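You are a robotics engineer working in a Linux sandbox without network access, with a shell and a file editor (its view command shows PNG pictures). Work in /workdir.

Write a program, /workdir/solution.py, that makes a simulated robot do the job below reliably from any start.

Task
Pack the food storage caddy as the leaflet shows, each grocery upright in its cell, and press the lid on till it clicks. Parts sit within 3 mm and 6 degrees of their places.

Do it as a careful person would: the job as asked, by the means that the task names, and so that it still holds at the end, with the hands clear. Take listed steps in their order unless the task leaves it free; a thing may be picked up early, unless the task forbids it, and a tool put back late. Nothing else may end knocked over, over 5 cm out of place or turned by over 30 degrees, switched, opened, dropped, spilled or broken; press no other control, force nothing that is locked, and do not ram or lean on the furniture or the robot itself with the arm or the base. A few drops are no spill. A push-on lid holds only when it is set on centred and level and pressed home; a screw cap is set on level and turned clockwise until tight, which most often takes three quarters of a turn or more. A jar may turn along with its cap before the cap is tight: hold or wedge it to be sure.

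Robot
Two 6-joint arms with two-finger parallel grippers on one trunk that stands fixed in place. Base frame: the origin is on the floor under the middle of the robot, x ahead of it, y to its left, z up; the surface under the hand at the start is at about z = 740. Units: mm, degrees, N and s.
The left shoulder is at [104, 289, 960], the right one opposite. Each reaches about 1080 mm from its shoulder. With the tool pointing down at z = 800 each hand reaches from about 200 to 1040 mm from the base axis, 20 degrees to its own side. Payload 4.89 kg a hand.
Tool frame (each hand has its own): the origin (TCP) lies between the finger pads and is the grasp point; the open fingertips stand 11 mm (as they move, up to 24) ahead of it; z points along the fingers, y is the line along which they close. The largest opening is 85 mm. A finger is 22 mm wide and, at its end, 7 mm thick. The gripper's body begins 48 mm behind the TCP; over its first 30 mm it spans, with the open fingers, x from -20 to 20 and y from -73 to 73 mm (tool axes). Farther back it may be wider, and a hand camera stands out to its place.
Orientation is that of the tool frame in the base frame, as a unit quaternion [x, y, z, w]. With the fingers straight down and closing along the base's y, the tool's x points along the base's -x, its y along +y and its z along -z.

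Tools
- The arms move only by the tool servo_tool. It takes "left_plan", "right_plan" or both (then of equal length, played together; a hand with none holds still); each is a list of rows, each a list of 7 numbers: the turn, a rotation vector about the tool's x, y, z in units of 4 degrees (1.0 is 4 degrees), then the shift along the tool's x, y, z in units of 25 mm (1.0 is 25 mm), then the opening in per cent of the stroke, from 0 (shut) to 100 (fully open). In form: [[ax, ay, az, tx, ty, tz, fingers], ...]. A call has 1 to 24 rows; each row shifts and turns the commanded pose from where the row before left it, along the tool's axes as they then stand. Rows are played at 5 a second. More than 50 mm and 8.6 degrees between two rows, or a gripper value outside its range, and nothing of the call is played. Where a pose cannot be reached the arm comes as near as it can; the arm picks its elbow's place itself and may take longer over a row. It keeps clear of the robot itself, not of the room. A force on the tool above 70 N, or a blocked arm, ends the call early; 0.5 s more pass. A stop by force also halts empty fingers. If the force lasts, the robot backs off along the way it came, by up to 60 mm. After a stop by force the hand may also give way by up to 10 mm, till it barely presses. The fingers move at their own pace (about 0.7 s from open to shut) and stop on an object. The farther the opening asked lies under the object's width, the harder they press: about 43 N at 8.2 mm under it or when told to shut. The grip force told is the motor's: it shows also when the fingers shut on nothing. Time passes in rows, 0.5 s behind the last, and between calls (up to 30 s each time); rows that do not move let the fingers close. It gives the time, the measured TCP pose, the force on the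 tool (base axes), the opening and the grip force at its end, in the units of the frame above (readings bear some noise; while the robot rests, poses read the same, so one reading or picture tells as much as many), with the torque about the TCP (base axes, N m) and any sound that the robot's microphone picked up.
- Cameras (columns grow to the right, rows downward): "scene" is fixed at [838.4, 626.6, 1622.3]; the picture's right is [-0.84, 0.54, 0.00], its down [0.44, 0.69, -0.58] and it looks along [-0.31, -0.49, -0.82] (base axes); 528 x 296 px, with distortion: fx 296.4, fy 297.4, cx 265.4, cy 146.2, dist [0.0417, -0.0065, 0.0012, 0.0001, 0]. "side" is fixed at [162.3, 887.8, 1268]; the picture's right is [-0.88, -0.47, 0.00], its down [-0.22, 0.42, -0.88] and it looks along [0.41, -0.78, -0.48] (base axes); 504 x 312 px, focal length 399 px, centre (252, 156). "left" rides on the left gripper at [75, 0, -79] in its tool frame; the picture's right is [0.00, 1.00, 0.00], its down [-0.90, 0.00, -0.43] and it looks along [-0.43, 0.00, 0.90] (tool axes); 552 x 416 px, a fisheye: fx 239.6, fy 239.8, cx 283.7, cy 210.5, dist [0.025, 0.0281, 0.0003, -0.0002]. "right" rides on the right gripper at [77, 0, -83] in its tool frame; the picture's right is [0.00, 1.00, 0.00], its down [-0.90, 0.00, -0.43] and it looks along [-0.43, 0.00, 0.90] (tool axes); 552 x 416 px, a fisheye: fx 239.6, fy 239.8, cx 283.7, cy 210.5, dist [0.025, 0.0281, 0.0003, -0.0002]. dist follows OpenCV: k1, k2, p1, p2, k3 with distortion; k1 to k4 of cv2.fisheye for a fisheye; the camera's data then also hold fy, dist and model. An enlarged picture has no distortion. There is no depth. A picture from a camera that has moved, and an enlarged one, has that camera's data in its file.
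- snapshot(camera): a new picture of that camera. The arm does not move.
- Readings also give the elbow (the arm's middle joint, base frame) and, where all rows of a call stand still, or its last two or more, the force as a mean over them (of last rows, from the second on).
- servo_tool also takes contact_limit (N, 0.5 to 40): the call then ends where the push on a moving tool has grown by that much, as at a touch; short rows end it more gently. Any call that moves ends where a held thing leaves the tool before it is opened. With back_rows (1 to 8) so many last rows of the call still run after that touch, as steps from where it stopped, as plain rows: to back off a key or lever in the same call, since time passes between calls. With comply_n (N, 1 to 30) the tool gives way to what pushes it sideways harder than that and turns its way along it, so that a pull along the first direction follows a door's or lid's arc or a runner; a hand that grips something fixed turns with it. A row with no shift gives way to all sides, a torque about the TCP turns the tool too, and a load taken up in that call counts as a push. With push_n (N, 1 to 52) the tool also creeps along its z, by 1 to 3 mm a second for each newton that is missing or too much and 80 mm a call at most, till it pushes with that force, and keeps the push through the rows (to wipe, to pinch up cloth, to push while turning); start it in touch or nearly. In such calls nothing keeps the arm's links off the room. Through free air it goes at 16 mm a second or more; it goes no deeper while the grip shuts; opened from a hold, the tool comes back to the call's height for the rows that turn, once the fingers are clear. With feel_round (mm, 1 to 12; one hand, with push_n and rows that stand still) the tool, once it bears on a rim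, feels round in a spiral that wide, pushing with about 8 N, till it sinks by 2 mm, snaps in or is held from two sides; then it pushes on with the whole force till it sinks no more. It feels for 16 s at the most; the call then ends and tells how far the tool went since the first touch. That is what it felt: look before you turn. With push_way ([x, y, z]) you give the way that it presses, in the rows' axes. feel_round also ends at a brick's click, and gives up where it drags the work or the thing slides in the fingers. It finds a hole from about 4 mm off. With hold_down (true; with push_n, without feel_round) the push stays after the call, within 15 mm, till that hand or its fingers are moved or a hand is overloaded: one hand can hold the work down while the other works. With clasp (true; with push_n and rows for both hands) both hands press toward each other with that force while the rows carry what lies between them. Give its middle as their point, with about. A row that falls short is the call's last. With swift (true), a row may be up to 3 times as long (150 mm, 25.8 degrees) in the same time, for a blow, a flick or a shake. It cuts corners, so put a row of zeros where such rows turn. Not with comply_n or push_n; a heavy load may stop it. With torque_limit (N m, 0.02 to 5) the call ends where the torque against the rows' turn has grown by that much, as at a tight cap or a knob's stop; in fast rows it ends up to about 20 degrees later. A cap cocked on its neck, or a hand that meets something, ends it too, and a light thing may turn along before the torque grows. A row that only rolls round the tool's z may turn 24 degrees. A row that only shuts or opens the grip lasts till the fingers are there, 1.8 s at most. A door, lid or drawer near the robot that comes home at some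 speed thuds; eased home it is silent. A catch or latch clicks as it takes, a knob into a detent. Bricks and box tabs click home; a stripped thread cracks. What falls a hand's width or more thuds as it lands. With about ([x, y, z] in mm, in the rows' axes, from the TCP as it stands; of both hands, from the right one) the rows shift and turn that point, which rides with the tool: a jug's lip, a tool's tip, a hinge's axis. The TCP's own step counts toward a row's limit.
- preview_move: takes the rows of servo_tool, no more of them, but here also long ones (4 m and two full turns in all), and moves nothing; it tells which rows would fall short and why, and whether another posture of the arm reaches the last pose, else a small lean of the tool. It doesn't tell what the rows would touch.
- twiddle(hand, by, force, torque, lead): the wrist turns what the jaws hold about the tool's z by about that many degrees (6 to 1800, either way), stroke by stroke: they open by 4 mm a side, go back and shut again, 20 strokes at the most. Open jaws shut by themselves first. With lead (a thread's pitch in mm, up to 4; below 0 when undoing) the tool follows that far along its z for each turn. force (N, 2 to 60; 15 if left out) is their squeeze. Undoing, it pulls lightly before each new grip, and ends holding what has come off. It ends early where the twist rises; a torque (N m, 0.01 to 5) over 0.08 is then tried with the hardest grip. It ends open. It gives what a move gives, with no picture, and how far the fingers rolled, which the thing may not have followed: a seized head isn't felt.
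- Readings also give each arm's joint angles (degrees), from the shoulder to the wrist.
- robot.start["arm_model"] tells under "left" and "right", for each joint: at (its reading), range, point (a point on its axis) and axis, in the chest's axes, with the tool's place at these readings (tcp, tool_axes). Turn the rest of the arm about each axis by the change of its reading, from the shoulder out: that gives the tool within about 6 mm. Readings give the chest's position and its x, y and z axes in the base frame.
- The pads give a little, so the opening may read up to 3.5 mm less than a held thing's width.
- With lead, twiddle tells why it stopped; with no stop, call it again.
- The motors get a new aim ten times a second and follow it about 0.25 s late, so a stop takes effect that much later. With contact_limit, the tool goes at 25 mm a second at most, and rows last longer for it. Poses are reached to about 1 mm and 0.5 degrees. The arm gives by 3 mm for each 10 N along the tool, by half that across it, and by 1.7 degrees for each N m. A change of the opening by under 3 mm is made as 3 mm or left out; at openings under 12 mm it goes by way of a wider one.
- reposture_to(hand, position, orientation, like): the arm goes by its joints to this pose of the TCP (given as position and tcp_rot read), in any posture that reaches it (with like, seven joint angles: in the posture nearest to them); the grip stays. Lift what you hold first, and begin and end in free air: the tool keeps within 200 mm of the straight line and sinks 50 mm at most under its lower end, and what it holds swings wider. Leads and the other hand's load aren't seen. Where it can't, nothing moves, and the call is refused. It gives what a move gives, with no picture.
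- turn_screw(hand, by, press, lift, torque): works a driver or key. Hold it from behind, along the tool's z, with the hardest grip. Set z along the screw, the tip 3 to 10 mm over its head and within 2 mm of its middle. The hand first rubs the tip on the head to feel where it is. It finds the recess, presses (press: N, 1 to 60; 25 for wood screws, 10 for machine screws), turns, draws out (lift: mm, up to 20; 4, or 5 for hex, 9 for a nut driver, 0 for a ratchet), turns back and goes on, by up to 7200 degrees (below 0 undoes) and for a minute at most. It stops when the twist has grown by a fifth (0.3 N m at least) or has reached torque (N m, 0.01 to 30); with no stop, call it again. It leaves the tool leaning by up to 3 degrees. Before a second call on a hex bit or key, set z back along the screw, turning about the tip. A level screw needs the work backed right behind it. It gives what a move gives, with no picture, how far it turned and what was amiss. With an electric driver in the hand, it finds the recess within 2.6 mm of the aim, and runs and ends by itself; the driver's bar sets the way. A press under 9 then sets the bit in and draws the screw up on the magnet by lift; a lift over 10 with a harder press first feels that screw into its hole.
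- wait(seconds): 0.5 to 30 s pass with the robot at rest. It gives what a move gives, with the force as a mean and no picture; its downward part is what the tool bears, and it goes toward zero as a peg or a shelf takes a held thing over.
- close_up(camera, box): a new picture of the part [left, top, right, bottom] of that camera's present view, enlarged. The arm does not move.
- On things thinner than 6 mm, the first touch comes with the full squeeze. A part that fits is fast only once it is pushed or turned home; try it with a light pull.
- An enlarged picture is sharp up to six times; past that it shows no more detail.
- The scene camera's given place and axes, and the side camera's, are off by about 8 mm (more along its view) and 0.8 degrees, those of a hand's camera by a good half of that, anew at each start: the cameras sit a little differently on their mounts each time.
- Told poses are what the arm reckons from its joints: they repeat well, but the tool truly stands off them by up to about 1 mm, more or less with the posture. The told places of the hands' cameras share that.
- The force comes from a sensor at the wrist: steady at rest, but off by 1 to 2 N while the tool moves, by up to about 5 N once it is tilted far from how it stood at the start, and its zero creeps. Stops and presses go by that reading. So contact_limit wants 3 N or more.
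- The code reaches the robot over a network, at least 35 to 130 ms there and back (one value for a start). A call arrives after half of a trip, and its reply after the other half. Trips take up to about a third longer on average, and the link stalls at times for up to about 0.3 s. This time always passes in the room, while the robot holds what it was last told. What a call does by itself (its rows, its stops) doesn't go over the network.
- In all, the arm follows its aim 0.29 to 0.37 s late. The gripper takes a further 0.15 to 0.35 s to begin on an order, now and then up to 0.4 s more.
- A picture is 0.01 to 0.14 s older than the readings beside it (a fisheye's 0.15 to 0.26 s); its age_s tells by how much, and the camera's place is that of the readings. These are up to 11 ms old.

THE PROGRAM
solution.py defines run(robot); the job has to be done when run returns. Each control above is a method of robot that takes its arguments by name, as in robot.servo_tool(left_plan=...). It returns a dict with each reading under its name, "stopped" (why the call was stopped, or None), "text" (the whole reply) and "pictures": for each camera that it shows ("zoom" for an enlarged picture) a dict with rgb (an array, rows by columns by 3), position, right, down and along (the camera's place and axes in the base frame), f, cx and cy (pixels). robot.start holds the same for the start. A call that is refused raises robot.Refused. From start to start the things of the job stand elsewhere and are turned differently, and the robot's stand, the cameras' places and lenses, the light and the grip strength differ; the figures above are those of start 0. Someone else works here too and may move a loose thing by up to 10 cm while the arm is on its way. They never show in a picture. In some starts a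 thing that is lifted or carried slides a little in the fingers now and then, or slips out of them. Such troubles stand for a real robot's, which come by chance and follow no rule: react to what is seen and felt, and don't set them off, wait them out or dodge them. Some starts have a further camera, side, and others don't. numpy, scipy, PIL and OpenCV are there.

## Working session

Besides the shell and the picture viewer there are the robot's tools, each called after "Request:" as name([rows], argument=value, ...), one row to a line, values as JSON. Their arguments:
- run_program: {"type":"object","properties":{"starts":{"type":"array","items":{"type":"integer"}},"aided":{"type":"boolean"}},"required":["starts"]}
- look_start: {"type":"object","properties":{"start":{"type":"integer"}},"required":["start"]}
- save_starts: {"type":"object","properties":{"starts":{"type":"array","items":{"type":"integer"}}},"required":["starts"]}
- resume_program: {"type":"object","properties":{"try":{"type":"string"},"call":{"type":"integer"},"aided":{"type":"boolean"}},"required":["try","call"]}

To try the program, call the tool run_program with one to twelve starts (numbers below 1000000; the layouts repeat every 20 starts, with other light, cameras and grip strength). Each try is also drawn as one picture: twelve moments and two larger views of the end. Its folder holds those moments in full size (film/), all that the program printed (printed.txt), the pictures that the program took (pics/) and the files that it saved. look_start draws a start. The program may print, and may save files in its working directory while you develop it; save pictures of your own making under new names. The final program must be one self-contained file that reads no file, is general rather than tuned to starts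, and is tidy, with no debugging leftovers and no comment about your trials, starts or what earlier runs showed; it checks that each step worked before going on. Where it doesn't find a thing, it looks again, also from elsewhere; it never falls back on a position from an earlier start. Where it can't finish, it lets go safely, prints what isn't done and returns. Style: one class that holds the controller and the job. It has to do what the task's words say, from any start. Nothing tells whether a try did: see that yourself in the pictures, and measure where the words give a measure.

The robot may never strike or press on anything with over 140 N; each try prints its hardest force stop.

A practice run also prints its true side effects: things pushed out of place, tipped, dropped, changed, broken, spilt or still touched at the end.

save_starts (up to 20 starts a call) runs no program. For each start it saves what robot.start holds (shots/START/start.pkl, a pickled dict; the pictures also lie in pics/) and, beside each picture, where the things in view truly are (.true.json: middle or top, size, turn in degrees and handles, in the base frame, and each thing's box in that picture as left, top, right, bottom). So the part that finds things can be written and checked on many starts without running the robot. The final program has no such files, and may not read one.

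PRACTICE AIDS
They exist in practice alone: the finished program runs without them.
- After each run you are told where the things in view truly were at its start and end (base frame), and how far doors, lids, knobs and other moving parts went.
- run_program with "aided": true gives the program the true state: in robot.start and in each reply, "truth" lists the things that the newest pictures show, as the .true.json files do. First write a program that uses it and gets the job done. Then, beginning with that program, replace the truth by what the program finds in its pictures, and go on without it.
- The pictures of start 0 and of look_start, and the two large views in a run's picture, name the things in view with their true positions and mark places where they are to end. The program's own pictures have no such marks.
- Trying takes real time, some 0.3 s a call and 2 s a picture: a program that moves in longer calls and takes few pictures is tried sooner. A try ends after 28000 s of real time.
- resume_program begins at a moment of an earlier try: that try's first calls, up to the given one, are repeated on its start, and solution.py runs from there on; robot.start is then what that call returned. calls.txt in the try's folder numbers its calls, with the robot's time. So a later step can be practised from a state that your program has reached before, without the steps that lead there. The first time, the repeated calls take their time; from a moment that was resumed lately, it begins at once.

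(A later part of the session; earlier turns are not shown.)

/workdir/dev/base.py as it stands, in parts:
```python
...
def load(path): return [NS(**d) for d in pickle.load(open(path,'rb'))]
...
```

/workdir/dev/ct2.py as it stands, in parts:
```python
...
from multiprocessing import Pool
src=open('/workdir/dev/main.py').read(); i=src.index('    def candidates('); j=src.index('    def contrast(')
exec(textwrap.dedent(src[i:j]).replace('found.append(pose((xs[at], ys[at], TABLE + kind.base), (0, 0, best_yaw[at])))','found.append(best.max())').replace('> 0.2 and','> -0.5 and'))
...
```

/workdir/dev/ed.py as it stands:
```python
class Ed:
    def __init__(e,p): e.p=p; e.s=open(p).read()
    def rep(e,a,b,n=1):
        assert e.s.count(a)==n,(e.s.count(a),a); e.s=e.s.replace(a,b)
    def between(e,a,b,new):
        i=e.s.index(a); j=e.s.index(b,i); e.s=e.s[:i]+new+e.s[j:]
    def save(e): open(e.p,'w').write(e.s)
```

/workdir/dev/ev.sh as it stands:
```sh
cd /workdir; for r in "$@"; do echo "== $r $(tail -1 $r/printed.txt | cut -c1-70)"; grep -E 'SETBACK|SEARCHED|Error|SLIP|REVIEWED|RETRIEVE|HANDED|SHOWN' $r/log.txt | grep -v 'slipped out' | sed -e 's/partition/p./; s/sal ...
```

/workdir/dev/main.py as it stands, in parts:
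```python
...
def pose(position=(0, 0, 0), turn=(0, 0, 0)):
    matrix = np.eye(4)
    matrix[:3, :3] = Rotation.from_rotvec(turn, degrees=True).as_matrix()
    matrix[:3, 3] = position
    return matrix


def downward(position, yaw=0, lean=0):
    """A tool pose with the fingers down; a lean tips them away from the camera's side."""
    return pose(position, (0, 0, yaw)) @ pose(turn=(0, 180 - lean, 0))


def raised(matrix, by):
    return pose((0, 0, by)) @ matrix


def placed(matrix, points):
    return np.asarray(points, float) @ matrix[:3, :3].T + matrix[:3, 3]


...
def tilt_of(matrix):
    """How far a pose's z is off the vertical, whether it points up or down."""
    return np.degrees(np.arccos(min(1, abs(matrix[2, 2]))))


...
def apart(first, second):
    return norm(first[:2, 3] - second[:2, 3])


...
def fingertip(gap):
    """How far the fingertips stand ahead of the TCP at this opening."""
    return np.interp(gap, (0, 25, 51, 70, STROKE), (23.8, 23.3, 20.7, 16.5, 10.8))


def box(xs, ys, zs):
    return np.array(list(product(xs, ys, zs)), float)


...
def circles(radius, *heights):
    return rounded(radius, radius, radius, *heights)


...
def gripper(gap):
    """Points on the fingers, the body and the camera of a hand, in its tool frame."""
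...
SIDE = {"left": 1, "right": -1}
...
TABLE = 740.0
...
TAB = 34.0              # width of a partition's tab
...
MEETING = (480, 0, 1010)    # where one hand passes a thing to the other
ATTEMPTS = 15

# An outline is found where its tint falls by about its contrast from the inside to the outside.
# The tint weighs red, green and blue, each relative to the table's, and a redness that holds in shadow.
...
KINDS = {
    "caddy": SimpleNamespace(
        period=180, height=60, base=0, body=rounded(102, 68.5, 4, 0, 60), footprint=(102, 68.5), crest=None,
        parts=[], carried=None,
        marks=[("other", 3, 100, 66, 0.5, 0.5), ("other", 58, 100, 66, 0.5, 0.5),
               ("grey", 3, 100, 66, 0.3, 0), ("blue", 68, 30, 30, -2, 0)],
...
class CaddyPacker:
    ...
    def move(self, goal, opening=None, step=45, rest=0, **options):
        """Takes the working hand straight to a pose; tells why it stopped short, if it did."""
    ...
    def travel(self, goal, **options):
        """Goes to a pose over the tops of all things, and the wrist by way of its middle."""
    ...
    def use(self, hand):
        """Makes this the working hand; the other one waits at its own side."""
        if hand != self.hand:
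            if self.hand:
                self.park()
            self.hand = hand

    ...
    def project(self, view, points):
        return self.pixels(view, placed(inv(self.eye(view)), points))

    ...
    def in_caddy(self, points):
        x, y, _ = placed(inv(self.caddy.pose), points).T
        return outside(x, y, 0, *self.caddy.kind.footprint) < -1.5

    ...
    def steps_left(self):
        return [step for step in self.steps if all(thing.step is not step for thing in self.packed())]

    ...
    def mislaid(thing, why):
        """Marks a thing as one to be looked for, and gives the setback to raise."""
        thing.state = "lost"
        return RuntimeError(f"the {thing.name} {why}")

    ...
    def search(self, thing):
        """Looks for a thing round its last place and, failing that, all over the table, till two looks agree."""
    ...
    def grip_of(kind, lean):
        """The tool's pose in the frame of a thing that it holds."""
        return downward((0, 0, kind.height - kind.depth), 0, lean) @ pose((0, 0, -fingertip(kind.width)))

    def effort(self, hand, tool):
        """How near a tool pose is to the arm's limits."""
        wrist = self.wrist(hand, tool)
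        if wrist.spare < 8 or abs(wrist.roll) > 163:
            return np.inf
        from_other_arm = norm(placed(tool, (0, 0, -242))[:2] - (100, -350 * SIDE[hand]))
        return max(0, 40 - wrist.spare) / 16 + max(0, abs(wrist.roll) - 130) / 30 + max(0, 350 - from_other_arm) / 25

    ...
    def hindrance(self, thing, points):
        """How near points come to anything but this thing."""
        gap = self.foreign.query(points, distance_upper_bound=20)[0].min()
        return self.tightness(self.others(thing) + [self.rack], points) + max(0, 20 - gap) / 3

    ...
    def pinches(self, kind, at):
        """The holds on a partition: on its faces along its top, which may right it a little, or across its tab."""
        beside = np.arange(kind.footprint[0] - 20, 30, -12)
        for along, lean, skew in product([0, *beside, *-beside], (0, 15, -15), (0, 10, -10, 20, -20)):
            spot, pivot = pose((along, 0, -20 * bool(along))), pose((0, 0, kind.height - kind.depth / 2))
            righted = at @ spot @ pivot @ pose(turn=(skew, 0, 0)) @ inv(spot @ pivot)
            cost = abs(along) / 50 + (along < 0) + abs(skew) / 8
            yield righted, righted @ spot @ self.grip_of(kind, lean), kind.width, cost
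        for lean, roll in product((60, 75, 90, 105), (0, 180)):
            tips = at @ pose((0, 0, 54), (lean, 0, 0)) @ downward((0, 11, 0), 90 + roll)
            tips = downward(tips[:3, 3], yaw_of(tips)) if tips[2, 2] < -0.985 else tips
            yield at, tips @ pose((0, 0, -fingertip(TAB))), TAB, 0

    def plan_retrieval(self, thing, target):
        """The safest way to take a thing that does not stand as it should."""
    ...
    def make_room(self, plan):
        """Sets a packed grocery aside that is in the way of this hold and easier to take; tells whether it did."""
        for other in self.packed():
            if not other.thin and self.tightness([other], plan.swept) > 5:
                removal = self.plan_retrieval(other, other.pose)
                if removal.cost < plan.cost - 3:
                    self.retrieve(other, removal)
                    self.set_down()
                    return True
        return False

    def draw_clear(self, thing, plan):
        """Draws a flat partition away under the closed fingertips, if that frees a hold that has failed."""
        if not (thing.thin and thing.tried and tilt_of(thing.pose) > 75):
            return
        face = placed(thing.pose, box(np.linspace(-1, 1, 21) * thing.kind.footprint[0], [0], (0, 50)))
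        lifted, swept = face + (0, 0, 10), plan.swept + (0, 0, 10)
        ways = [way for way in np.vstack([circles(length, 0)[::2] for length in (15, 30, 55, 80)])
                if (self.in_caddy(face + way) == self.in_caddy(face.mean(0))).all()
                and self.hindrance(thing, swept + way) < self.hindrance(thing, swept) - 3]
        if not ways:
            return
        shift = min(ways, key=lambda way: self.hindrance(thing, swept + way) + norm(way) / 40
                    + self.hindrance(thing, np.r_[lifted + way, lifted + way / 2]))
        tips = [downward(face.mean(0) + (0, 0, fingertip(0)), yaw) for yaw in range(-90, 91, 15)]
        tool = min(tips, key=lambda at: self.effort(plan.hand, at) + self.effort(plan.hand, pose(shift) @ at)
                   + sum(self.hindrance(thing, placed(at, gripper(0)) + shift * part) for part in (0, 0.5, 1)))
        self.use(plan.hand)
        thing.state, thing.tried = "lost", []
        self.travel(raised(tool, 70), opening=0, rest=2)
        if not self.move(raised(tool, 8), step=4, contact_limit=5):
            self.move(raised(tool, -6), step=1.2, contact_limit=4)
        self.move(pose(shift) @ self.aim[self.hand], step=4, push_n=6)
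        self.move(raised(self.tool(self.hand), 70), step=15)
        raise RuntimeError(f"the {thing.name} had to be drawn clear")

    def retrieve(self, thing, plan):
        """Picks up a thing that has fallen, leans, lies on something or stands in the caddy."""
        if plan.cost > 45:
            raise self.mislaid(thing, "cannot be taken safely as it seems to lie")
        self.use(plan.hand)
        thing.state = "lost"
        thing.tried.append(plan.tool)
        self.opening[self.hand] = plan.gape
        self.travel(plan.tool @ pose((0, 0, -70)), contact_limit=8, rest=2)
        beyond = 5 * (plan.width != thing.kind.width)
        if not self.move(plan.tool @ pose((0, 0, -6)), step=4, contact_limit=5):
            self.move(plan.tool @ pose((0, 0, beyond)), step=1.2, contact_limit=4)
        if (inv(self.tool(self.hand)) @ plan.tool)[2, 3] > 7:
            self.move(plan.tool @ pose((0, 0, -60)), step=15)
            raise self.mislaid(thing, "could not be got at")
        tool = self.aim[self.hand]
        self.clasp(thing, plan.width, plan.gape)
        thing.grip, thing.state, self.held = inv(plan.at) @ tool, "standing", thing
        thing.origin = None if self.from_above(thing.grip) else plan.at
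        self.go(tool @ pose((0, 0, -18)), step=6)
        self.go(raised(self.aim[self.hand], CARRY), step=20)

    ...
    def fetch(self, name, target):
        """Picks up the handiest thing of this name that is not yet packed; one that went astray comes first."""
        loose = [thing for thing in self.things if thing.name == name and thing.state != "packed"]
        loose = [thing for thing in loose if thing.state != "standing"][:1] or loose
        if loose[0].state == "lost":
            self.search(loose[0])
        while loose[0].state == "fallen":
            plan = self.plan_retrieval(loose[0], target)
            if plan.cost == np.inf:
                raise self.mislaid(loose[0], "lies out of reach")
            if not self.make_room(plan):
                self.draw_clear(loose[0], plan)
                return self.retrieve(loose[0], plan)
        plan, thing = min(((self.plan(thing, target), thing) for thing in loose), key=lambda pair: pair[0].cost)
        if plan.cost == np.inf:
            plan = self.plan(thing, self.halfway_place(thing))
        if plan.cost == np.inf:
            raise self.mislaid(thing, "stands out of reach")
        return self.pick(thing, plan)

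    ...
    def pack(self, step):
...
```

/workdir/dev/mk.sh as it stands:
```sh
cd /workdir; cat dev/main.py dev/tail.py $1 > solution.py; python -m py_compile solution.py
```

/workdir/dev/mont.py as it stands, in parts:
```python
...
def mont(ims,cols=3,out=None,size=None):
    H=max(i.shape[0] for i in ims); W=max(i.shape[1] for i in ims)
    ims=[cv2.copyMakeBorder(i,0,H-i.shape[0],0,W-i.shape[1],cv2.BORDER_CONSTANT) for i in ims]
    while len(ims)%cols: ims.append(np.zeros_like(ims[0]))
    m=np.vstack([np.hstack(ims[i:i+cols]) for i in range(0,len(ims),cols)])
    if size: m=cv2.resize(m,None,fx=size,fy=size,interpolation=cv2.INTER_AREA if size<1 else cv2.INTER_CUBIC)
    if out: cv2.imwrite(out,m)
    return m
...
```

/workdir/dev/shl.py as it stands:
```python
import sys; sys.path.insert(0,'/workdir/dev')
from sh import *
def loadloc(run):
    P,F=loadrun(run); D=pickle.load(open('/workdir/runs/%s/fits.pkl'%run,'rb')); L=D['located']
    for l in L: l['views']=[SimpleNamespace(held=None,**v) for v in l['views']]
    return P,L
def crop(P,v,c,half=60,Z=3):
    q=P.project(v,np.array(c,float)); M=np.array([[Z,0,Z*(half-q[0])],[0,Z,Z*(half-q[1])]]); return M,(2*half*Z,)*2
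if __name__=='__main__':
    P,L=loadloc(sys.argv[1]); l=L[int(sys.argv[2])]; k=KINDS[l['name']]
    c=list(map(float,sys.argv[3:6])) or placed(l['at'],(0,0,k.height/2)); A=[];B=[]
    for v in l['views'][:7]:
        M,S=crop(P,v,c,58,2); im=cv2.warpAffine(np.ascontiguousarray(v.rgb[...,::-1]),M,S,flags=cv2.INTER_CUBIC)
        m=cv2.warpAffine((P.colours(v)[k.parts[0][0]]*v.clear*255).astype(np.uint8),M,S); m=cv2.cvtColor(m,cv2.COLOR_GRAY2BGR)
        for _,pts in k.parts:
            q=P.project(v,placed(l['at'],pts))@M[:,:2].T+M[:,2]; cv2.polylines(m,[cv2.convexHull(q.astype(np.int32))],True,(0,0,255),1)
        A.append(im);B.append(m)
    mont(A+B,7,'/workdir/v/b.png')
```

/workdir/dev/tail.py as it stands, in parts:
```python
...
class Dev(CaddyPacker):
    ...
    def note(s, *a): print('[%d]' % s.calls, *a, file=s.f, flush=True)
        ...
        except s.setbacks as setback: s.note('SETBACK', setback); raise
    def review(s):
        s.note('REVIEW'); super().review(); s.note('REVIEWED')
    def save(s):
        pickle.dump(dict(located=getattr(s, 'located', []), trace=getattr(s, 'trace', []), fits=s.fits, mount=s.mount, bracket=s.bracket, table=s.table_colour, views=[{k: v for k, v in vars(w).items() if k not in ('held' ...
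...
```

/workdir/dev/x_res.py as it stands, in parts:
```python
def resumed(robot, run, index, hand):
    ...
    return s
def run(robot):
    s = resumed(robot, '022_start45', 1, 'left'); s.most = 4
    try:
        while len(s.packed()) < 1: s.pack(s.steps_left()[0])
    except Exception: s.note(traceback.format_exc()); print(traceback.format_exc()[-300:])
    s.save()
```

Request:
run_program(starts=[50,51,52,53,54,55], aided=true)

```text
start 50: the program ran to its end; ended at 696 s after 451 calls; force stops 0; side effects: none; picture: runs/024_start50/film.png
truly, at the start (base frame, mm): storage caddy middle [742.0, 109.0, 770.0], turned -9.0 degrees; long partition middle [899.0, 333.0, 780.0], turned -93.0 degrees; short partition middle [864.0, 335.0, 780.0], turned -93.0 degrees; short partition middle [829.0, 337.0, 780.0], turned -93.0 degrees; tomato paste can middle [607.0, -37.0, 783.0], turned -102.0 degrees; tomato paste can middle [836.0, -254.0, 783.0], turned 106.0 degrees; saltine stack middle [499.0, -132.0, 783.0], turned -43.0 degrees; saltine stack middle [645.0, -227.0, 783.0], turned -78.0 degrees; salsa jar middle [814.0, -27.0, 780.0], turned -43.0 degrees; salsa jar middle [741.0, -149.0, 780.0], turned 157.0 degrees; caddy lid middle [595.0, 348.0, 777.0], turned 62.0 degrees; medium sauce bottle middle [705.0, 543.0, 799.0], turned -115.0 degrees; price ticket middle [632.0, 547.0, 770.0], turned -90.0 degrees; hot sauce bottle middle [787.0, 543.0, 799.0], turned -105.0 degrees; mild sauce bottle middle [705.0, 625.0, 799.0], turned -55.0 degrees; price ticket middle [632.0, 625.0, 770.0], turned -90.0 degrees
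truly, at the end (base frame, mm): storage caddy middle [743.0, 109.0, 770.0], turned -9.0 degrees; long partition middle [742.0, 109.0, 779.0], turned 171.0 degrees; short partition middle [775.0, 104.0, 779.0], turned -99.0 degrees; short partition middle [709.0, 115.0, 779.0], turned -99.0 degrees; tomato paste can middle [672.0, 88.0, 787.0], turned -65.0 degrees; tomato paste can middle [681.0, 151.0, 787.0], turned 52.0 degrees; saltine stack middle [737.0, 76.0, 787.0], turned 81.0 degrees; saltine stack middle [748.0, 142.0, 787.0], turned -10.0 degrees; salsa jar middle [814.0, 132.0, 784.0], turned 59.0 degrees; salsa jar middle [803.0, 66.0, 784.0], turned 133.0 degrees; caddy lid middle [743.0, 109.0, 828.0], turned -9.0 degrees; yellow mailer left front ear middle [422.0, -513.0, 741.0], turned to -0.0 degrees (shut 90.0, open 0.0); yellow mailer left outer wall middle [514.0, -505.0, 741.0], turned to 0.0 degrees (shut 90.0, open 0.0); yellow mailer front wall middle [421.0, -640.0, 741.0], turned to 0.0 degrees (shut 90.0, open 0.0); yellow mailer middle [514.0, -640.0, 741.0], turned -90.0 degrees; yellow mailer left wall top middle [514.0, -470.0, 741.0], turned to 0.0 degrees (shut 90.0, open 0.0)
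truly, parts that move: yellow mailer left front ear turns from 90 (shut) to 0 (open) degrees: -0 at the start, -0 to -0 on the way, -0 at the end; yellow mailer front wall turns from 90 (shut) to 0 (open) degrees: 0 at the start, 0 to 0 on the way, 0 at the end; yellow mailer left outer wall turns from 90 (shut) to 0 (open) degrees: 0 at the start, 0 to 0 on the way, 0 at the end; yellow mailer left wall top turns from 90 (shut) to 0 (open) degrees: 0 at the start, 0 to 0 on the way, 0 at the end; yellow mailer left inner wall turns from 90 (shut) to 0 (open) degrees: 0 at the start, 0 to 0 on the way, 0 at the end; yellow mailer left back ear turns from 90 (shut) to 0 (open) degrees: 0 at the start, 0 to 0 on the way, 0 at the end; yellow mailer left lid wing turns from 90 (shut) to 0 (open) degrees: 0 at the start, 0 to 0 on the way, 0 at the end
Setback: the jar slipped out of the fingers.
Looking for the jar.
Setback: the jar does not sit in its place.
The caddy is packed and its lid has clicked.

start 51: the program ran to its end; ended at 351 s after 206 calls; force stops 0; side effects: none; picture: runs/024_start51/film.png
truly, at the start (base frame, mm): storage caddy middle [536.0, -179.0, 770.0], turned 82.0 degrees; long partition middle [843.0, 113.0, 780.0], turned -86.0 degrees; short partition middle [808.0, 110.0, 780.0], turned -86.0 degrees; short partition middle [773.0, 108.0, 780.0], turned -86.0 degrees; tomato paste can middle [737.0, -65.0, 783.0], turned 47.0 degrees; tomato paste can middle [746.0, -314.0, 783.0], turned 14.0 degrees; saltine stack middle [744.0, -441.0, 783.0], turned 48.0 degrees; saltine stack middle [746.0, -204.0, 783.0], turned 172.0 degrees; salsa jar middle [582.0, -343.0, 780.0], turned -112.0 degrees; salsa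 jar middle [836.0, -453.0, 780.0], turned 7.0 degrees; caddy lid middle [528.0, 116.0, 777.0], turned -143.0 degrees; sardine tin middle [612.0, -535.0, 750.0], turned -2.0 degrees; partition block middle [807.0, 110.0, 748.0], turned -86.0 degrees; medium sauce bottle middle [655.0, 343.0, 799.0], turned -115.0 degrees; price ticket middle [582.0, 347.0, 770.0], turned -90.0 degrees; yellow mailer left inner wall middle [464.0, -636.0, 741.0], turned to 0.0 degrees (shut 90.0, open 0.0)
truly, at the end (base frame, mm): storage caddy middle [536.0, -179.0, 770.0], turned 82.0 degrees; long partition middle [716.0, -5.0, 748.0], turned -31.0 degrees; short partition middle [810.0, 110.0, 780.0], turned -86.0 degrees; short partition middle [775.0, 108.0, 780.0], turned -86.0 degrees; tomato paste can middle [736.0, -65.0, 783.0], turned 47.0 degrees; tomato paste can middle [746.0, -314.0, 783.0], turned 14.0 degrees; saltine stack middle [744.0, -441.0, 783.0], turned 48.0 degrees; saltine stack middle [746.0, -204.0, 783.0], turned 172.0 degrees; salsa jar middle [582.0, -343.0, 780.0], turned -112.0 degrees; salsa jar middle [836.0, -453.0, 780.0], turned 7.0 degrees; caddy lid middle [528.0, 116.0, 777.0], turned -143.0 degrees; partition block middle [809.0, 110.0, 748.0], turned -86.0 degrees; yellow mailer left inner wall middle [464.0, -636.0, 741.0], turned to 0.0 degrees (shut 90.0, open 0.0); yellow mailer left wall top middle [464.0, -670.0, 741.0], turned to 0.0 degrees (shut 90.0, open 0.0); medium sauce bottle middle [655.0, 343.0, 799.0], turned -115.0 degrees; sardine tin middle [612.0, -535.0, 750.0], turned -2.0 degrees
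truly, parts that move: yellow mailer left inner wall turns from 90 (shut) to 0 (open) degrees: 0 at the start, 0 to 0 on the way, 0 at the end; yellow mailer left wall top turns from 90 (shut) to 0 (open) degrees: 0 at the start, 0 to 0 on the way, 0 at the end; yellow mailer left outer wall turns from 90 (shut) to 0 (open) degrees: 0 at the start, 0 to 0 on the way, 0 at the end; yellow mailer left front ear turns from 90 (shut) to 0 (open) degrees: -0 at the start, -0 to -0 on the way, -0 at the end
Setback: the long partition slipped out of the fingers.
Looking for the long partition.
Setback: the long partition cannot be taken safely as it seems to lie.
Looking for the long partition.
Setback: the long partition cannot be taken safely as it seems to lie.
Looking for the long partition.
Setback: the long partition cannot be taken safely as it seems to lie.
Looking for the long partition.
Setback: the long partition cannot be taken safely as it seems to lie.
Looking for the long partition.
Setback: the long partition cannot be taken safely as it seems to lie.

                           ^^^^^^^^^^^^^^^^^^^^^^^^^^^^^^^^^^^^^^^
TimeoutError: too many searches

start 52: the program ran to its end; ended at 757 s after 475 calls; force stops 0; side effects: none; picture: runs/024_start52/film.png
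truly, at the start (base frame, mm): storage caddy middle [740.0, 21.0, 770.0], turned -178.0 degrees; long partition middle [797.0, 220.0, 780.0], turned -100.0 degrees; short partition middle [763.0, 226.0, 780.0], turned -100.0 degrees; short partition middle [728.0, 232.0, 780.0], turned -100.0 degrees; tomato paste can middle [566.0, -217.0, 783.0], turned 74.0 degrees; tomato paste can middle [771.0, -160.0, 783.0], turned 2.0 degrees; saltine stack middle [664.0, -137.0, 783.0], turned 157.0 degrees; saltine stack middle [795.0, -305.0, 783.0], turned 13.0 degrees; salsa jar middle [561.0, 46.0, 780.0], turned 121.0 degrees; salsa jar middle [692.0, -276.0, 780.0], turned -16.0 degrees; caddy lid middle [531.0, 251.0, 777.0], turned -116.0 degrees; medium sauce bottle middle [655.0, 493.0, 799.0], turned -115.0 degrees; price ticket middle [582.0, 497.0, 770.0], turned -90.0 degrees; partition block middle [761.0, 226.0, 748.0], turned -100.0 degrees; hot sauce bottle middle [737.0, 493.0, 799.0], turned -105.0 degrees; sardine tin middle [612.0, -385.0, 750.0], turned -2.0 degrees
truly, at the end (base frame, mm): storage caddy middle [738.0, 20.0, 770.0], turned -177.0 degrees; long partition middle [739.0, 20.0, 779.0], turned 3.0 degrees; short partition middle [772.0, 22.0, 779.0], turned 93.0 degrees; short partition middle [705.0, 18.0, 779.0], turned 93.0 degrees; tomato paste can middle [804.0, 57.0, 787.0], turned 121.0 degrees; tomato paste can middle [807.0, -10.0, 787.0], turned -41.0 degrees; saltine stack middle [736.0, 54.0, 787.0], turned 93.0 degrees; saltine stack middle [741.0, -13.0, 787.0], turned -87.0 degrees; salsa jar middle [673.0, -18.0, 784.0], turned 169.0 degrees; salsa jar middle [670.0, 50.0, 784.0], turned -60.0 degrees; caddy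 lid middle [738.0, 20.0, 828.0], turned -177.0 degrees; price ticket middle [582.0, 575.0, 770.0], turned -90.0 degrees; yellow mailer left outer wall middle [464.0, -555.0, 741.0], turned to 0.0 degrees (shut 90.0, open 0.0); price ticket middle [582.0, 497.0, 770.0], turned -90.0 degrees; yellow mailer left wall top middle [464.0, -520.0, 741.0], turned to 0.0 degrees (shut 90.0, open 0.0); price ticket middle [582.0, 653.0, 770.0], turned -90.0 degrees
truly, parts that move: yellow mailer left outer wall turns from 90 (shut) to 0 (open) degrees: 0 at the start, 0 to 0 on the way, 0 at the end; yellow mailer left wall top turns from 90 (shut) to 0 (open) degrees: 0 at the start, 0 to 0 on the way, 0 at the end; yellow mailer left inner wall turns from 90 (shut) to 0 (open) degrees: 0 at the start, 0 to 0 on the way, 0 at the end; yellow mailer left front ear turns from 90 (shut) to 0 (open) degrees: -0 at the start, -0 to -0 on the way, -0 at the end; yellow mailer left back ear turns from 90 (shut) to 0 (open) degrees: 0 at the start, 0 to 0 on the way, 0 at the end; yellow mailer left lid wing turns from 90 (shut) to 0 (open) degrees: 0 at the start, 0 to 0 on the way, 0 at the end
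Setback: the long partition slipped out of the fingers.
Looking for the long partition.
Setback: the lid slipped out of the fingers.
Looking for the lid.
The caddy is packed and its lid has clicked.

start 53: the program ran to its end; ended at 498 s after 293 calls; force stops 0; side effects: none; picture: runs/024_start53/film.png
truly, at the start (base frame, mm): storage caddy middle [519.0, 12.0, 770.0], turned 174.0 degrees; long partition middle [727.0, 264.0, 780.0], turned -85.0 degrees; short partition middle [692.0, 261.0, 780.0], turned -85.0 degrees; short partition middle [657.0, 258.0, 780.0], turned -85.0 degrees; tomato paste can middle [376.0, -231.0, 783.0], turned -76.0 degrees; tomato paste can middle [563.0, -191.0, 783.0], turned -150.0 degrees; saltine stack middle [692.0, -238.0, 783.0], turned 118.0 degrees; saltine stack middle [698.0, -62.0, 783.0], turned 165.0 degrees; salsa jar middle [698.0, 23.0, 780.0], turned 147.0 degrees; salsa jar middle [454.0, -156.0, 780.0], turned 100.0 degrees; caddy lid middle [392.0, 234.0, 777.0], turned -98.0 degrees; hot sauce bottle middle [637.0, 443.0, 799.0], turned -105.0 degrees; medium sauce bottle middle [555.0, 443.0, 799.0], turned -115.0 degrees; partition block middle [690.0, 261.0, 748.0], turned -85.0 degrees; mild sauce bottle middle [719.0, 443.0, 799.0], turned -80.0 degrees; price ticket middle [482.0, 447.0, 770.0], turned -90.0 degrees
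truly, at the end (base frame, mm): storage caddy middle [526.0, 25.0, 770.0], turned 177.0 degrees; long partition middle [526.0, 25.0, 779.0], turned -3.0 degrees; short partition middle [559.0, 23.0, 779.0], turned 87.0 degrees; short partition middle [500.0, 114.0, 771.0], turned 3.0 degrees; tomato paste can middle [376.0, -231.0, 783.0], turned -76.0 degrees; tomato paste can middle [563.0, -191.0, 783.0], turned -150.0 degrees; saltine stack middle [692.0, -238.0, 783.0], turned 118.0 degrees; saltine stack middle [698.0, -62.0, 783.0], turned 165.0 degrees; salsa jar middle [698.0, 23.0, 780.0], turned 147.0 degrees; salsa jar middle [454.0, -156.0, 780.0], turned 100.0 degrees; caddy lid middle [391.0, 241.0, 777.0], turned -96.0 degrees; partition block middle [697.0, 262.0, 748.0], turned -85.0 degrees; yellow mailer left back ear middle [456.0, -613.0, 741.0], turned to 0.0 degrees (shut 90.0, open 0.0); medium sauce bottle middle [555.0, 443.0, 799.0], turned -115.0 degrees; yellow mailer left wall top middle [364.0, -570.0, 741.0], turned to 0.0 degrees (shut 90.0, open 0.0); yellow mailer left inner wall middle [364.0, -536.0, 741.0], turned to 0.0 degrees (shut 90.0, open 0.0)
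truly, parts that move: yellow mailer left back ear turns from 90 (shut) to 0 (open) degrees: 0 at the start, 0 to 0 on the way, 0 at the end; yellow mailer left wall top turns from 90 (shut) to 0 (open) degrees: 0 at the start, 0 to 0 on the way, 0 at the end; yellow mailer left inner wall turns from 90 (shut) to 0 (open) degrees: 0 at the start, 0 to 0 on the way, 0 at the end; yellow mailer left outer wall turns from 90 (shut) to 0 (open) degrees: 0 at the start, 0 to 0 on the way, 0 at the end; yellow mailer left lid wing turns from 90 (shut) to 0 (open) degrees: 0 at the start, 0 to 0 on the way, 0 at the end
Setback: the short partition slipped out of the fingers.
Looking for the short partition.
Setback: the short partition could not be got at.
Looking for the short partition.
Setback: the short partition was not caught by the fingers.
Looking for the short partition.
Setback: the short partition could not be got at.
Looking for the short partition.
Setback: the short partition could not be got at.
Looking for the short partition.
Setback: the short partition could not be got at.

                           ^^^^^^^^^^^^^^^^^^^^^^^^^^^^^^^^^^^^^^^
TimeoutError: too many searches

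start 54: the program ran to its end; ended at 346 s after 198 calls; force stops 0; side effects: none; picture: runs/024_start54/film.png
truly, at the start (base frame, mm): storage caddy middle [551.0, -45.0, 770.0], turned -91.0 degrees; long partition middle [761.0, 96.0, 780.0], turned -86.0 degrees; short partition middle [726.0, 94.0, 780.0], turned -86.0 degrees; short partition middle [691.0, 92.0, 780.0], turned -86.0 degrees; tomato paste can middle [397.0, -19.0, 783.0], turned 3.0 degrees; tomato paste can middle [446.0, -201.0, 783.0], turned 7.0 degrees; saltine stack middle [333.0, -210.0, 783.0], turned -121.0 degrees; saltine stack middle [406.0, -109.0, 783.0], turned -44.0 degrees; salsa jar middle [687.0, -100.0, 780.0], turned 73.0 degrees; salsa jar middle [763.0, -316.0, 780.0], turned -59.0 degrees; caddy lid middle [520.0, 227.0, 777.0], turned -88.0 degrees; hot sauce bottle middle [637.0, 393.0, 799.0], turned -105.0 degrees; mild sauce bottle middle [719.0, 393.0, 799.0], turned -80.0 degrees; medium sauce bottle middle [555.0, 393.0, 799.0], turned -115.0 degrees; medium sauce bottle middle [637.0, 475.0, 799.0], turned -30.0 degrees; hot sauce bottle middle [719.0, 475.0, 799.0], turned -15.0 degrees
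truly, at the end (base frame, mm): storage caddy middle [551.0, -45.0, 770.0], turned -91.0 degrees; long partition middle [796.0, 98.0, 774.0], turned -86.0 degrees; short partition middle [729.0, 94.0, 780.0], turned -86.0 degrees; short partition middle [694.0, 92.0, 780.0], turned -86.0 degrees; tomato paste can middle [397.0, -19.0, 783.0], turned 3.0 degrees; tomato paste can middle [446.0, -201.0, 783.0], turned 7.0 degrees; saltine stack middle [333.0, -210.0, 783.0], turned -121.0 degrees; saltine stack middle [406.0, -109.0, 783.0], turned -44.0 degrees; salsa jar middle [687.0, -100.0, 780.0], turned 73.0 degrees; salsa jar middle [763.0, -316.0, 780.0], turned -59.0 degrees; caddy lid middle [520.0, 227.0, 777.0], turned -88.0 degrees; partition block middle [727.0, 94.0, 748.0], turned -86.0 degrees; leaflet middle [895.0, -56.0, 873.0], turned -91.0 degrees; hot sauce bottle middle [555.0, 557.0, 799.0], turned -45.0 degrees; price ticket middle [482.0, 553.0, 770.0], turned -90.0 degrees; mild sauce bottle middle [555.0, 475.0, 799.0], turned -55.0 degrees
truly, parts that move: yellow mailer left inner wall turns from 90 (shut) to 0 (open) degrees: 0 at the start, 0 to 0 on the way, 0 at the end; yellow mailer left back ear turns from 90 (shut) to 0 (open) degrees: 0 at the start, 0 to 0 on the way, 0 at the end; yellow mailer left wall top turns from 90 (shut) to 0 (open) degrees: 0 at the start, 0 to 0 on the way, 0 at the end; yellow mailer left outer wall turns from 90 (shut) to 0 (open) degrees: 0 at the start, 0 to 0 on the way, 0 at the end
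Setback: the long partition slipped out of the fingers.
Looking for the long partition.
Setback: the long partition is not where it was.
Looking for the long partition.
Setback: the long partition could not be got at.
Looking for the long partition.
Setback: the right hand did not get through (out of reach).
Looking for the long partition.
Setback: the long partition could not be got at.
Looking for the long partition.
Setback: the right hand did not get through (out of reach).

                           ^^^^^^^^^^^^^^^^^^^^^^^^^^^^^^^^^^^^^^^
TimeoutError: too many searches

start 55: the program ran to its end; ended at 1123 s after 668 calls; force stops 0; side effects: none; picture: runs/024_start55/film.png
truly, at the start (base frame, mm): storage caddy middle [777.0, 123.0, 770.0], turned 176.0 degrees; long partition middle [910.0, 332.0, 780.0], turned -87.0 degrees; short partition middle [875.0, 330.0, 780.0], turned -87.0 degrees; short partition middle [841.0, 328.0, 780.0], turned -87.0 degrees; tomato paste can middle [721.0, -203.0, 783.0], turned 23.0 degrees; tomato paste can middle [830.0, -190.0, 783.0], turned 14.0 degrees; saltine stack middle [524.0, 70.0, 783.0], turned -43.0 degrees; saltine stack middle [588.0, -133.0, 783.0], turned -77.0 degrees; salsa jar middle [801.0, -44.0, 780.0], turned -95.0 degrees; salsa jar middle [829.0, -303.0, 780.0], turned 107.0 degrees; caddy lid middle [610.0, 315.0, 777.0], turned -165.0 degrees; medium sauce bottle middle [705.0, 493.0, 799.0], turned -115.0 degrees; price ticket middle [632.0, 497.0, 770.0], turned -90.0 degrees; hot sauce bottle middle [787.0, 493.0, 799.0], turned -105.0 degrees; mild sauce bottle middle [705.0, 575.0, 799.0], turned -55.0 degrees; price ticket middle [632.0, 575.0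, 770.0], turned -90.0 degrees
truly, at the end (base frame, mm): storage caddy middle [776.0, 128.0, 770.0], turned 175.0 degrees; long partition middle [777.0, 128.0, 779.0], turned 175.0 degrees; short partition middle [743.0, 131.0, 779.0], turned 85.0 degrees; short partition middle [810.0, 126.0, 779.0], turned 85.0 degrees; tomato paste can middle [846.0, 156.0, 787.0], turned 79.0 degrees; tomato paste can middle [841.0, 89.0, 787.0], turned -36.0 degrees; saltine stack middle [775.0, 93.0, 787.0], turned -4.0 degrees; saltine stack middle [779.0, 159.0, 787.0], turned -4.0 degrees; salsa jar middle [711.0, 165.0, 784.0], turned -142.0 degrees; salsa jar middle [708.0, 100.0, 784.0], turned -58.0 degrees; caddy lid middle [776.0, 128.0, 828.0], turned 176.0 degrees; yellow mailer left front ear middle [422.0, -563.0, 741.0], turned to -0.0 degrees (shut 90.0, open 0.0); yellow mailer left outer wall middle [514.0, -555.0, 741.0], turned to 0.0 degrees (shut 90.0, open 0.0); yellow mailer left wall top middle [514.0, -520.0, 741.0], turned to 0.0 degrees (shut 90.0, open 0.0); yellow mailer left inner wall middle [514.0, -486.0, 741.0], turned to 0.0 degrees (shut 90.0, open 0.0); price ticket middle [632.0, 575.0, 770.0], turned -90.0 degrees
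truly, parts that move: yellow mailer left front ear turns from 90 (shut) to 0 (open) degrees: -0 at the start, -0 to -0 on the way, -0 at the end; yellow mailer left outer wall turns from 90 (shut) to 0 (open) degrees: 0 at the start, 0 to 0 on the way, 0 at the end; yellow mailer left wall top turns from 90 (shut) to 0 (open) degrees: 0 at the start, 0 to 0 on the way, 0 at the end; yellow mailer left inner wall turns from 90 (shut) to 0 (open) degrees: 0 at the start, 0 to 0 on the way, 0 at the end; yellow mailer front wall turns from 90 (shut) to 0 (open) degrees: 0 at the start, 0 to 0 on the way, 0 at the end; yellow mailer left lid wing turns from 90 (shut) to 0 (open) degrees: 0 at the start, 0 to 0 on the way, 0 at the end; yellow mailer left back ear turns from 90 (shut) to 0 (open) degrees: 0 at the start, 0 to 0 on the way, 0 at the end
Setback: the long partition slipped out of the fingers.
Looking for the long partition.
Setback: the long partition was not caught by the fingers.
Looking for the long partition.
Setback: the short partition leans.
Setback: the left hand did not get through (stopped in row 8 (left hand): the force on the tool changed by as much as was asked).
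Setback: the can is left for the other hand.
Setback: the jar slipped out of the fingers.
Looking for the jar.
Setback: the jar slipped out of the fingers.
Looking for the jar.
Setback: the jar does not sit in its place.
Setback: the lid slipped out of the fingers.
Looking for the lid.
The caddy is packed and its lid has clicked.
```

```bash
cd /workdir && sh dev/ev.sh runs/024_start51 runs/024_start53 runs/024_start54 | grep -v -E 'Timeout|nsearch' | cut -c1-125 | awk '/^==/{n=0} n++<13'; cat > dev/lv3.py <<'EOF'
import sys; sys.path.insert(0,'/workdir/dev')
from lf import *
A=[]
for a in sys.argv[1:]:
    run,i=a.split(':'); P,L=loadloc(run); l=L[int(i)]; k=KINDS[l['name']]; c=placed(l['at'],(0,0,35))
    for v in [l['views'][j] for j in (0,1,3,5)]:
        M,S=crop(P,v,c,90,2); im=cv2.warpAffine(np.ascontiguousarray(v.rgb[...,::-1]),M,S,flags=cv2.INTER_CUBIC)
        for _,pts in k.parts:
            q=P.project(v,placed(l['at'],pts))@M[:,:2].T+M[:,2]; cv2.polylines(im,[cv2.convexHull(q.astype(np.int32))],True,(0,0,255),1)
        A.append(im)
mont(A,4,'/workdir/v/b.png')
EOF
python dev/lv3.py 024_start51:1 024_start53:1 024_start54:1
```

```text
== runs/024_start51 
[62] SLIP long p.
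[92] SEARCHED long p. fallen [715. -5. 747.] tilt 99 err [ 1. -0. 1.] true tilt 100
[92] RETRIEVE long p. cost 86.9 right tilt 0 roll 38 grip [ -0. -25. 61.] [0.02 0.99 0.15] gape 44.0 skew 0 tight 77.7
[92] SETBACK the long p. cannot be taken safely as it seems to lie
[121] SEARCHED long p. fallen [715. -5. 746.] tilt 99 err [1. 0. 2.] true tilt 100
[121] RETRIEVE long p. cost 86.9 right tilt 0 roll 38 grip [ -0. -25. 61.] [0.02 0.99 0.15] gape 44.0 skew 0 tight 77.7
[121] SETBACK the long p. cannot be taken safely as it seems to lie
[149] SEARCHED long p. fallen [715. -5. 747.] tilt 98 err [1. 0. 1.] true tilt 100
[149] RETRIEVE long p. cost 86.4 right tilt 0 roll 38 grip [ -0. -25. 62.] [0.01 0.99 0.14] gape 44.0 skew 0 tight 77.3
[149] SETBACK the long p. cannot be taken safely as it seems to lie
[178] SEARCHED long p. fallen [715. -5. 747.] tilt 98 err [1. 0. 1.] true tilt 100
[178] RETRIEVE long p. cost 85.8 right tilt 0 roll 38 grip [ -0. -25. 62.] [0.01 0.99 0.14] gape 44.0 skew 0 tight 76.6
== runs/024_start53 
[123] SLIP short p.
[153] SEARCHED short p. fallen [502. 106. 770.] tilt 35 err [-0. -0. 0.] true tilt 33
[153] RETRIEVE short p. cost 12.1 left tilt 15 roll 33 grip [32. 0. 59.] [ 0. -0. -1.] gape 13 skew 20 tight 7.5
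[157] SETBACK the short p. could not be got at
[186] SEARCHED short p. fallen [502. 106. 770.] tilt 36 err [-0. -0. 0.] true tilt 33
[186] RETRIEVE short p. cost 12.0 left tilt 39 roll 45 grip [-6. -0. 78.] [ 0.26 0. -0.97] gape 23 skew 0 tight 9.0
[193] SETBACK the short p. was not caught by the fingers
[222] SEARCHED short p. fallen [502. 111. 772.] tilt 30 err [-1. -1. -1.] true tilt 28
[222] RETRIEVE short p. cost 10.9 left tilt 18 roll 26 grip [50. 0. 58.] [-0.26 -0. -0.97] gape 13 skew 20 tight 5.8
[226] SETBACK the short p. could not be got at
[255] SEARCHED short p. fallen [502. 110. 772.] tilt 30 err [-1. -0. -1.] true tilt 28
[255] RETRIEVE short p. cost 13.4 left tilt 34 roll 34 grip [38. 0. 58.] [ 0.26 -0. -0.97] gape 23 skew 0 tight 10.0
== runs/024_start54 
[61] SLIP long p.
[63] SEARCHED long p. standing [763. 96. 780.] tilt 0 err [30. 2. -1.] true tilt 53
[65] SETBACK the long p. is not where it was
[93] SEARCHED long p. fallen [792. 99. 779.] tilt 57 err [ 1. -1. -0.] true tilt 53
[93] RETRIEVE long p. cost 15.5 left tilt 0 roll 17 grip [ -0. -13. 76.] [ 0. 0.84 -0.55] gape 44.0 skew 0 tight 0.0
[97] SETBACK the long p. could not be got at
[126] SEARCHED long p. fallen [794. 99. 777.] tilt 60 err [ 1. -1. -1.] true tilt 58
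[126] RETRIEVE long p. cost 21.0 right tilt 45 roll 160 grip [ 0. -24. 59.] [-0. 0.97 0.26] gape 44.0 skew 0 tight 0.0
[130] SETBACK the right hand did not get through (out of reach)
[161] SEARCHED long p. fallen [794. 99. 777.] tilt 60 err [ 1. -1. -1.] true tilt 58
[161] RETRIEVE long p. cost 22.1 left tilt 0 roll 17 grip [ 0. -14. 75.] [-0. 0.87 -0.5 ] gape 44.0 skew 0 tight 0.0
[165] SETBACK the long p. could not be got at
```

View /workdir/v/b.png

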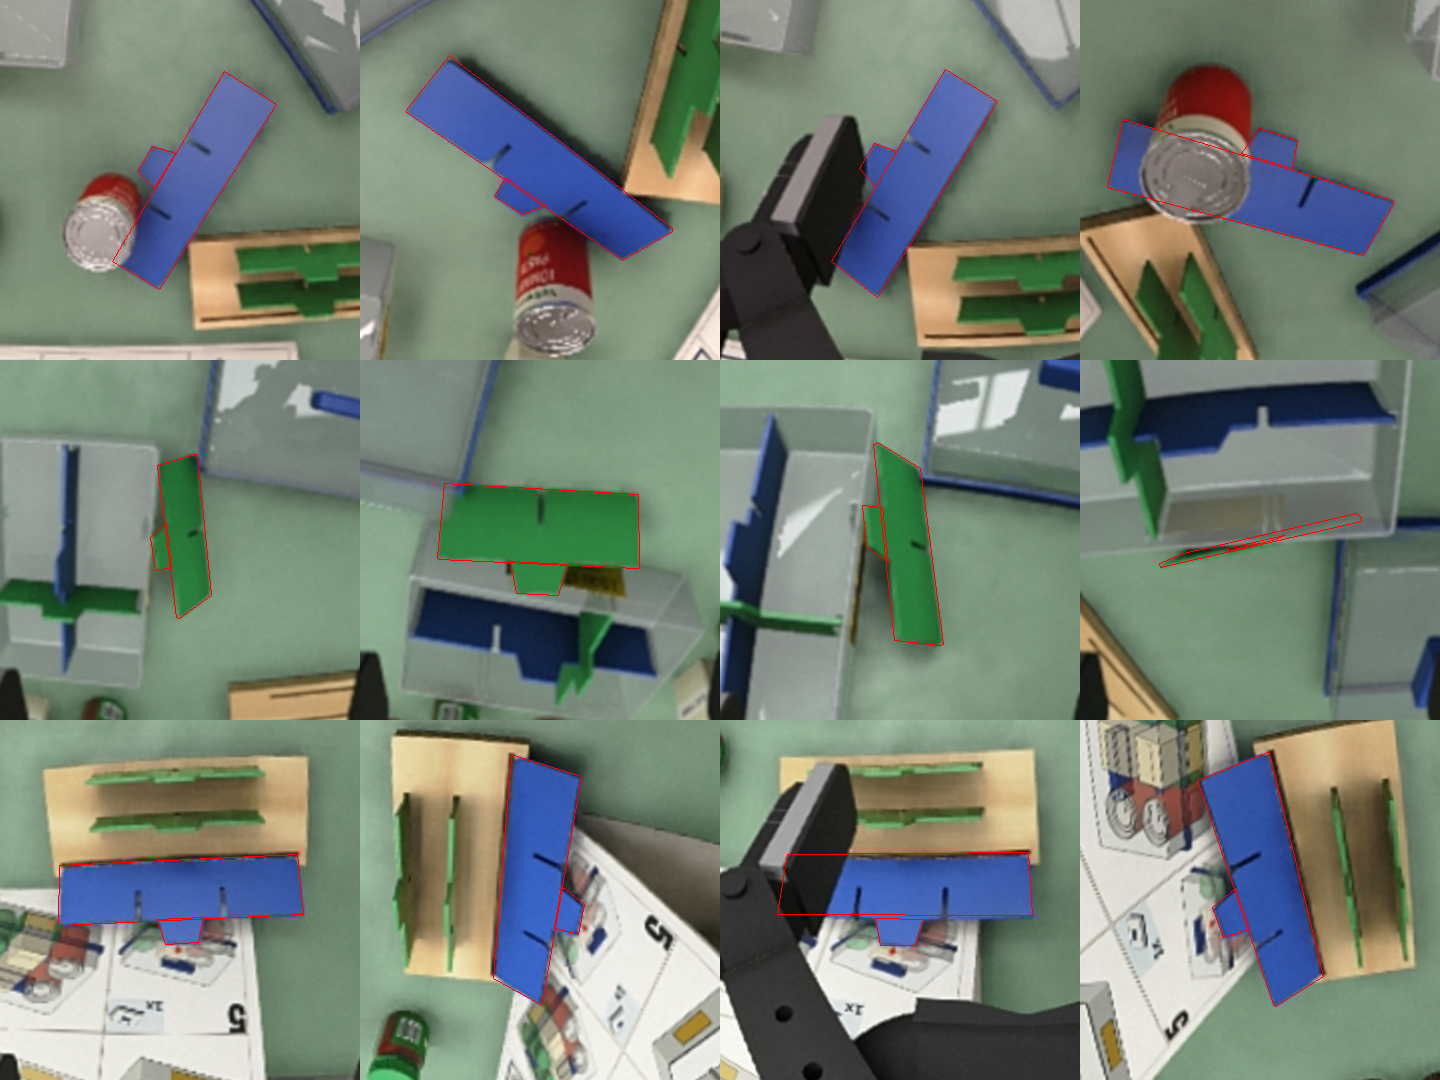

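```bash
cd /workdir && cp dev/main.py dev/main_v8.py && python - <<'EOF'
import sys; sys.path.insert(0,'/workdir/dev')
from ed import Ed
e=Ed('/workdir/dev/main.py')
e.between("    def draw_clear(","    def retrieve(",'''    def draw_clear(self, thing):
        """Draws a fallen partition into the open under the closed fingertips, if it has room to move."""
        face = placed(thing.pose, box(np.linspace(-1, 1, 21) * thing.kind.footprint[0], [0], (0, 50))) + (0, 0, 10)
        hold = downward((*placed(thing.pose, (0, 0, 65))[:2], TABLE + 40), np.angle(complex(*thing.pose[:2, 0]), 1) + 90)
        room = placed(hold, np.r_[gripper(TAB + 30), box((-30, 30), (-30, 0, 30), [20])])
        ways = [way for way in np.vstack([circles(length, 0)[::2] for length in (15, 30, 55, 80)])
                if (self.in_caddy(face + way) == self.in_caddy(face.mean(0))).all()]
        if not ways:
            return
        shift = min(ways, key=lambda way: self.hindrance(thing, room + way) + abs(norm(way) - 55) / 40
                    + self.hindrance(thing, np.r_[face + way, face + way / 2]))
        tips = [downward(placed(thing.pose, (along, 0, 44)) + (0, 0, fingertip(0)), yaw)
                for along, yaw in product((-40, 40), range(-90, 91, 15))]
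        hand, tool = min(product(SIDE, tips), key=lambda pair: sum(
            self.effort(pair[0], at) + self.hindrance(thing, placed(at, gripper(0)) + (0, 0, 10))
            for at in (pair[1], pose(shift / 2) @ pair[1], pose(shift) @ pair[1])))
        self.use(hand)
        thing.state, thing.tried = "lost", []
        self.travel(raised(tool, 70), opening=0, rest=2)
        if not self.move(raised(tool, 12), step=4, contact_limit=5):
            self.move(raised(tool, -6), step=1.2, contact_limit=4)
        self.move(pose(shift) @ self.aim[hand], step=4, push_n=6)
        self.move(raised(self.tool(hand), 70), step=15)
        raise RuntimeError(f"the {thing.name} had to be drawn clear")

''')
e.between("        if loose[0].state == \"lost\":","        plan, thing = min(((self.plan",'''        thing = loose[0]
        if thing.state == "lost":
            self.search(thing)
        while thing.state == "fallen":
            plan = self.plan_retrieval(thing, target)
            if plan.cost < np.inf and self.make_room(plan):
                continue
            doubt = plan.cost + 3 * len(thing.tried)
            if thing.thin and tilt_of(thing.pose) > 25 and doubt > (21 if thing.tried else HOPELESS):
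                self.draw_clear(thing)
            if plan.cost > HOPELESS:
                raise self.mislaid(thing, "cannot be taken safely as it seems to lie")
            return self.retrieve(thing, plan)
''')
e.rep('''        if plan.cost > 45:
            raise self.mislaid(thing, "cannot be taken safely as it seems to lie")
''','')
e.rep("if removal.cost < plan.cost - 3:","if removal.cost < min(plan.cost - 3, HOPELESS):")
e.rep("ATTEMPTS = 15\n","ATTEMPTS = 15\nHOPELESS = 45           # the cost from which on a hold is not tried\n")
e.rep("(0, 10, -10, 20, -20)):","(0, 10, -10, 20, -20, 33, -33)):")
e.save()
e=Ed('/workdir/dev/x_res.py')
e.between("def run(robot):","    s.save()",'''CASES = {'024_start51': (1, 'left'), '024_start53': (1, 'left'), '024_start54': (1, 'left'), '020_start37': (1, 'left')}
def run(robot):
    import re
    def gap(run):
        T = pickle.load(open('/workdir/runs/%s/fits.pkl' % run, 'rb')); v = T['located'][CASES[run][0]]['views'][-1]
        return norm(v['told'][:3, 3] - robot.start['pictures'][v['hand']]['position']) if v['hand'] in robot.start['pictures'] else 1e9, v['hand']
    name = min(CASES, key=gap); s = resumed(robot, name, CASES[name][0], gap(name)[1]); s.most = 9
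    thing = s.things[1]; inside = [t for t in s.things[2:] if t.name != 'lid' and s.in_caddy(t.pose[:3, 3])]
    for t in inside:
        t.state = 'packed'; t.step = min(s.steps, key=lambda st: apart(s.caddy.pose @ st.seat, t.pose) + 99 * (st.name != t.name)); t.grip = s.grip_of(t.kind, 0)
    s.steps_left()[0].attempts = 1
    try:
        while thing.state != 'packed': s.pack(s.steps_left()[0])
    except Exception: s.note(traceback.format_exc()); print(traceback.format_exc()[-100:])
''')
e.save()
e=Ed('/workdir/dev/tail.py')
e.rep("    def review(s):",'''    def draw_clear(s, thing):
        s.note('SETBACK (draw)'); super().draw_clear(thing); s.note('SETBACK (no way to draw)')
    def review(s):''')
e.save()
EOF
sh dev/mk.sh dev/x_res.py; awk 'length>120{print FILENAME": "FNR": "length}' dev/main.py
```

```text
dev/main.py: 1125: 121
```

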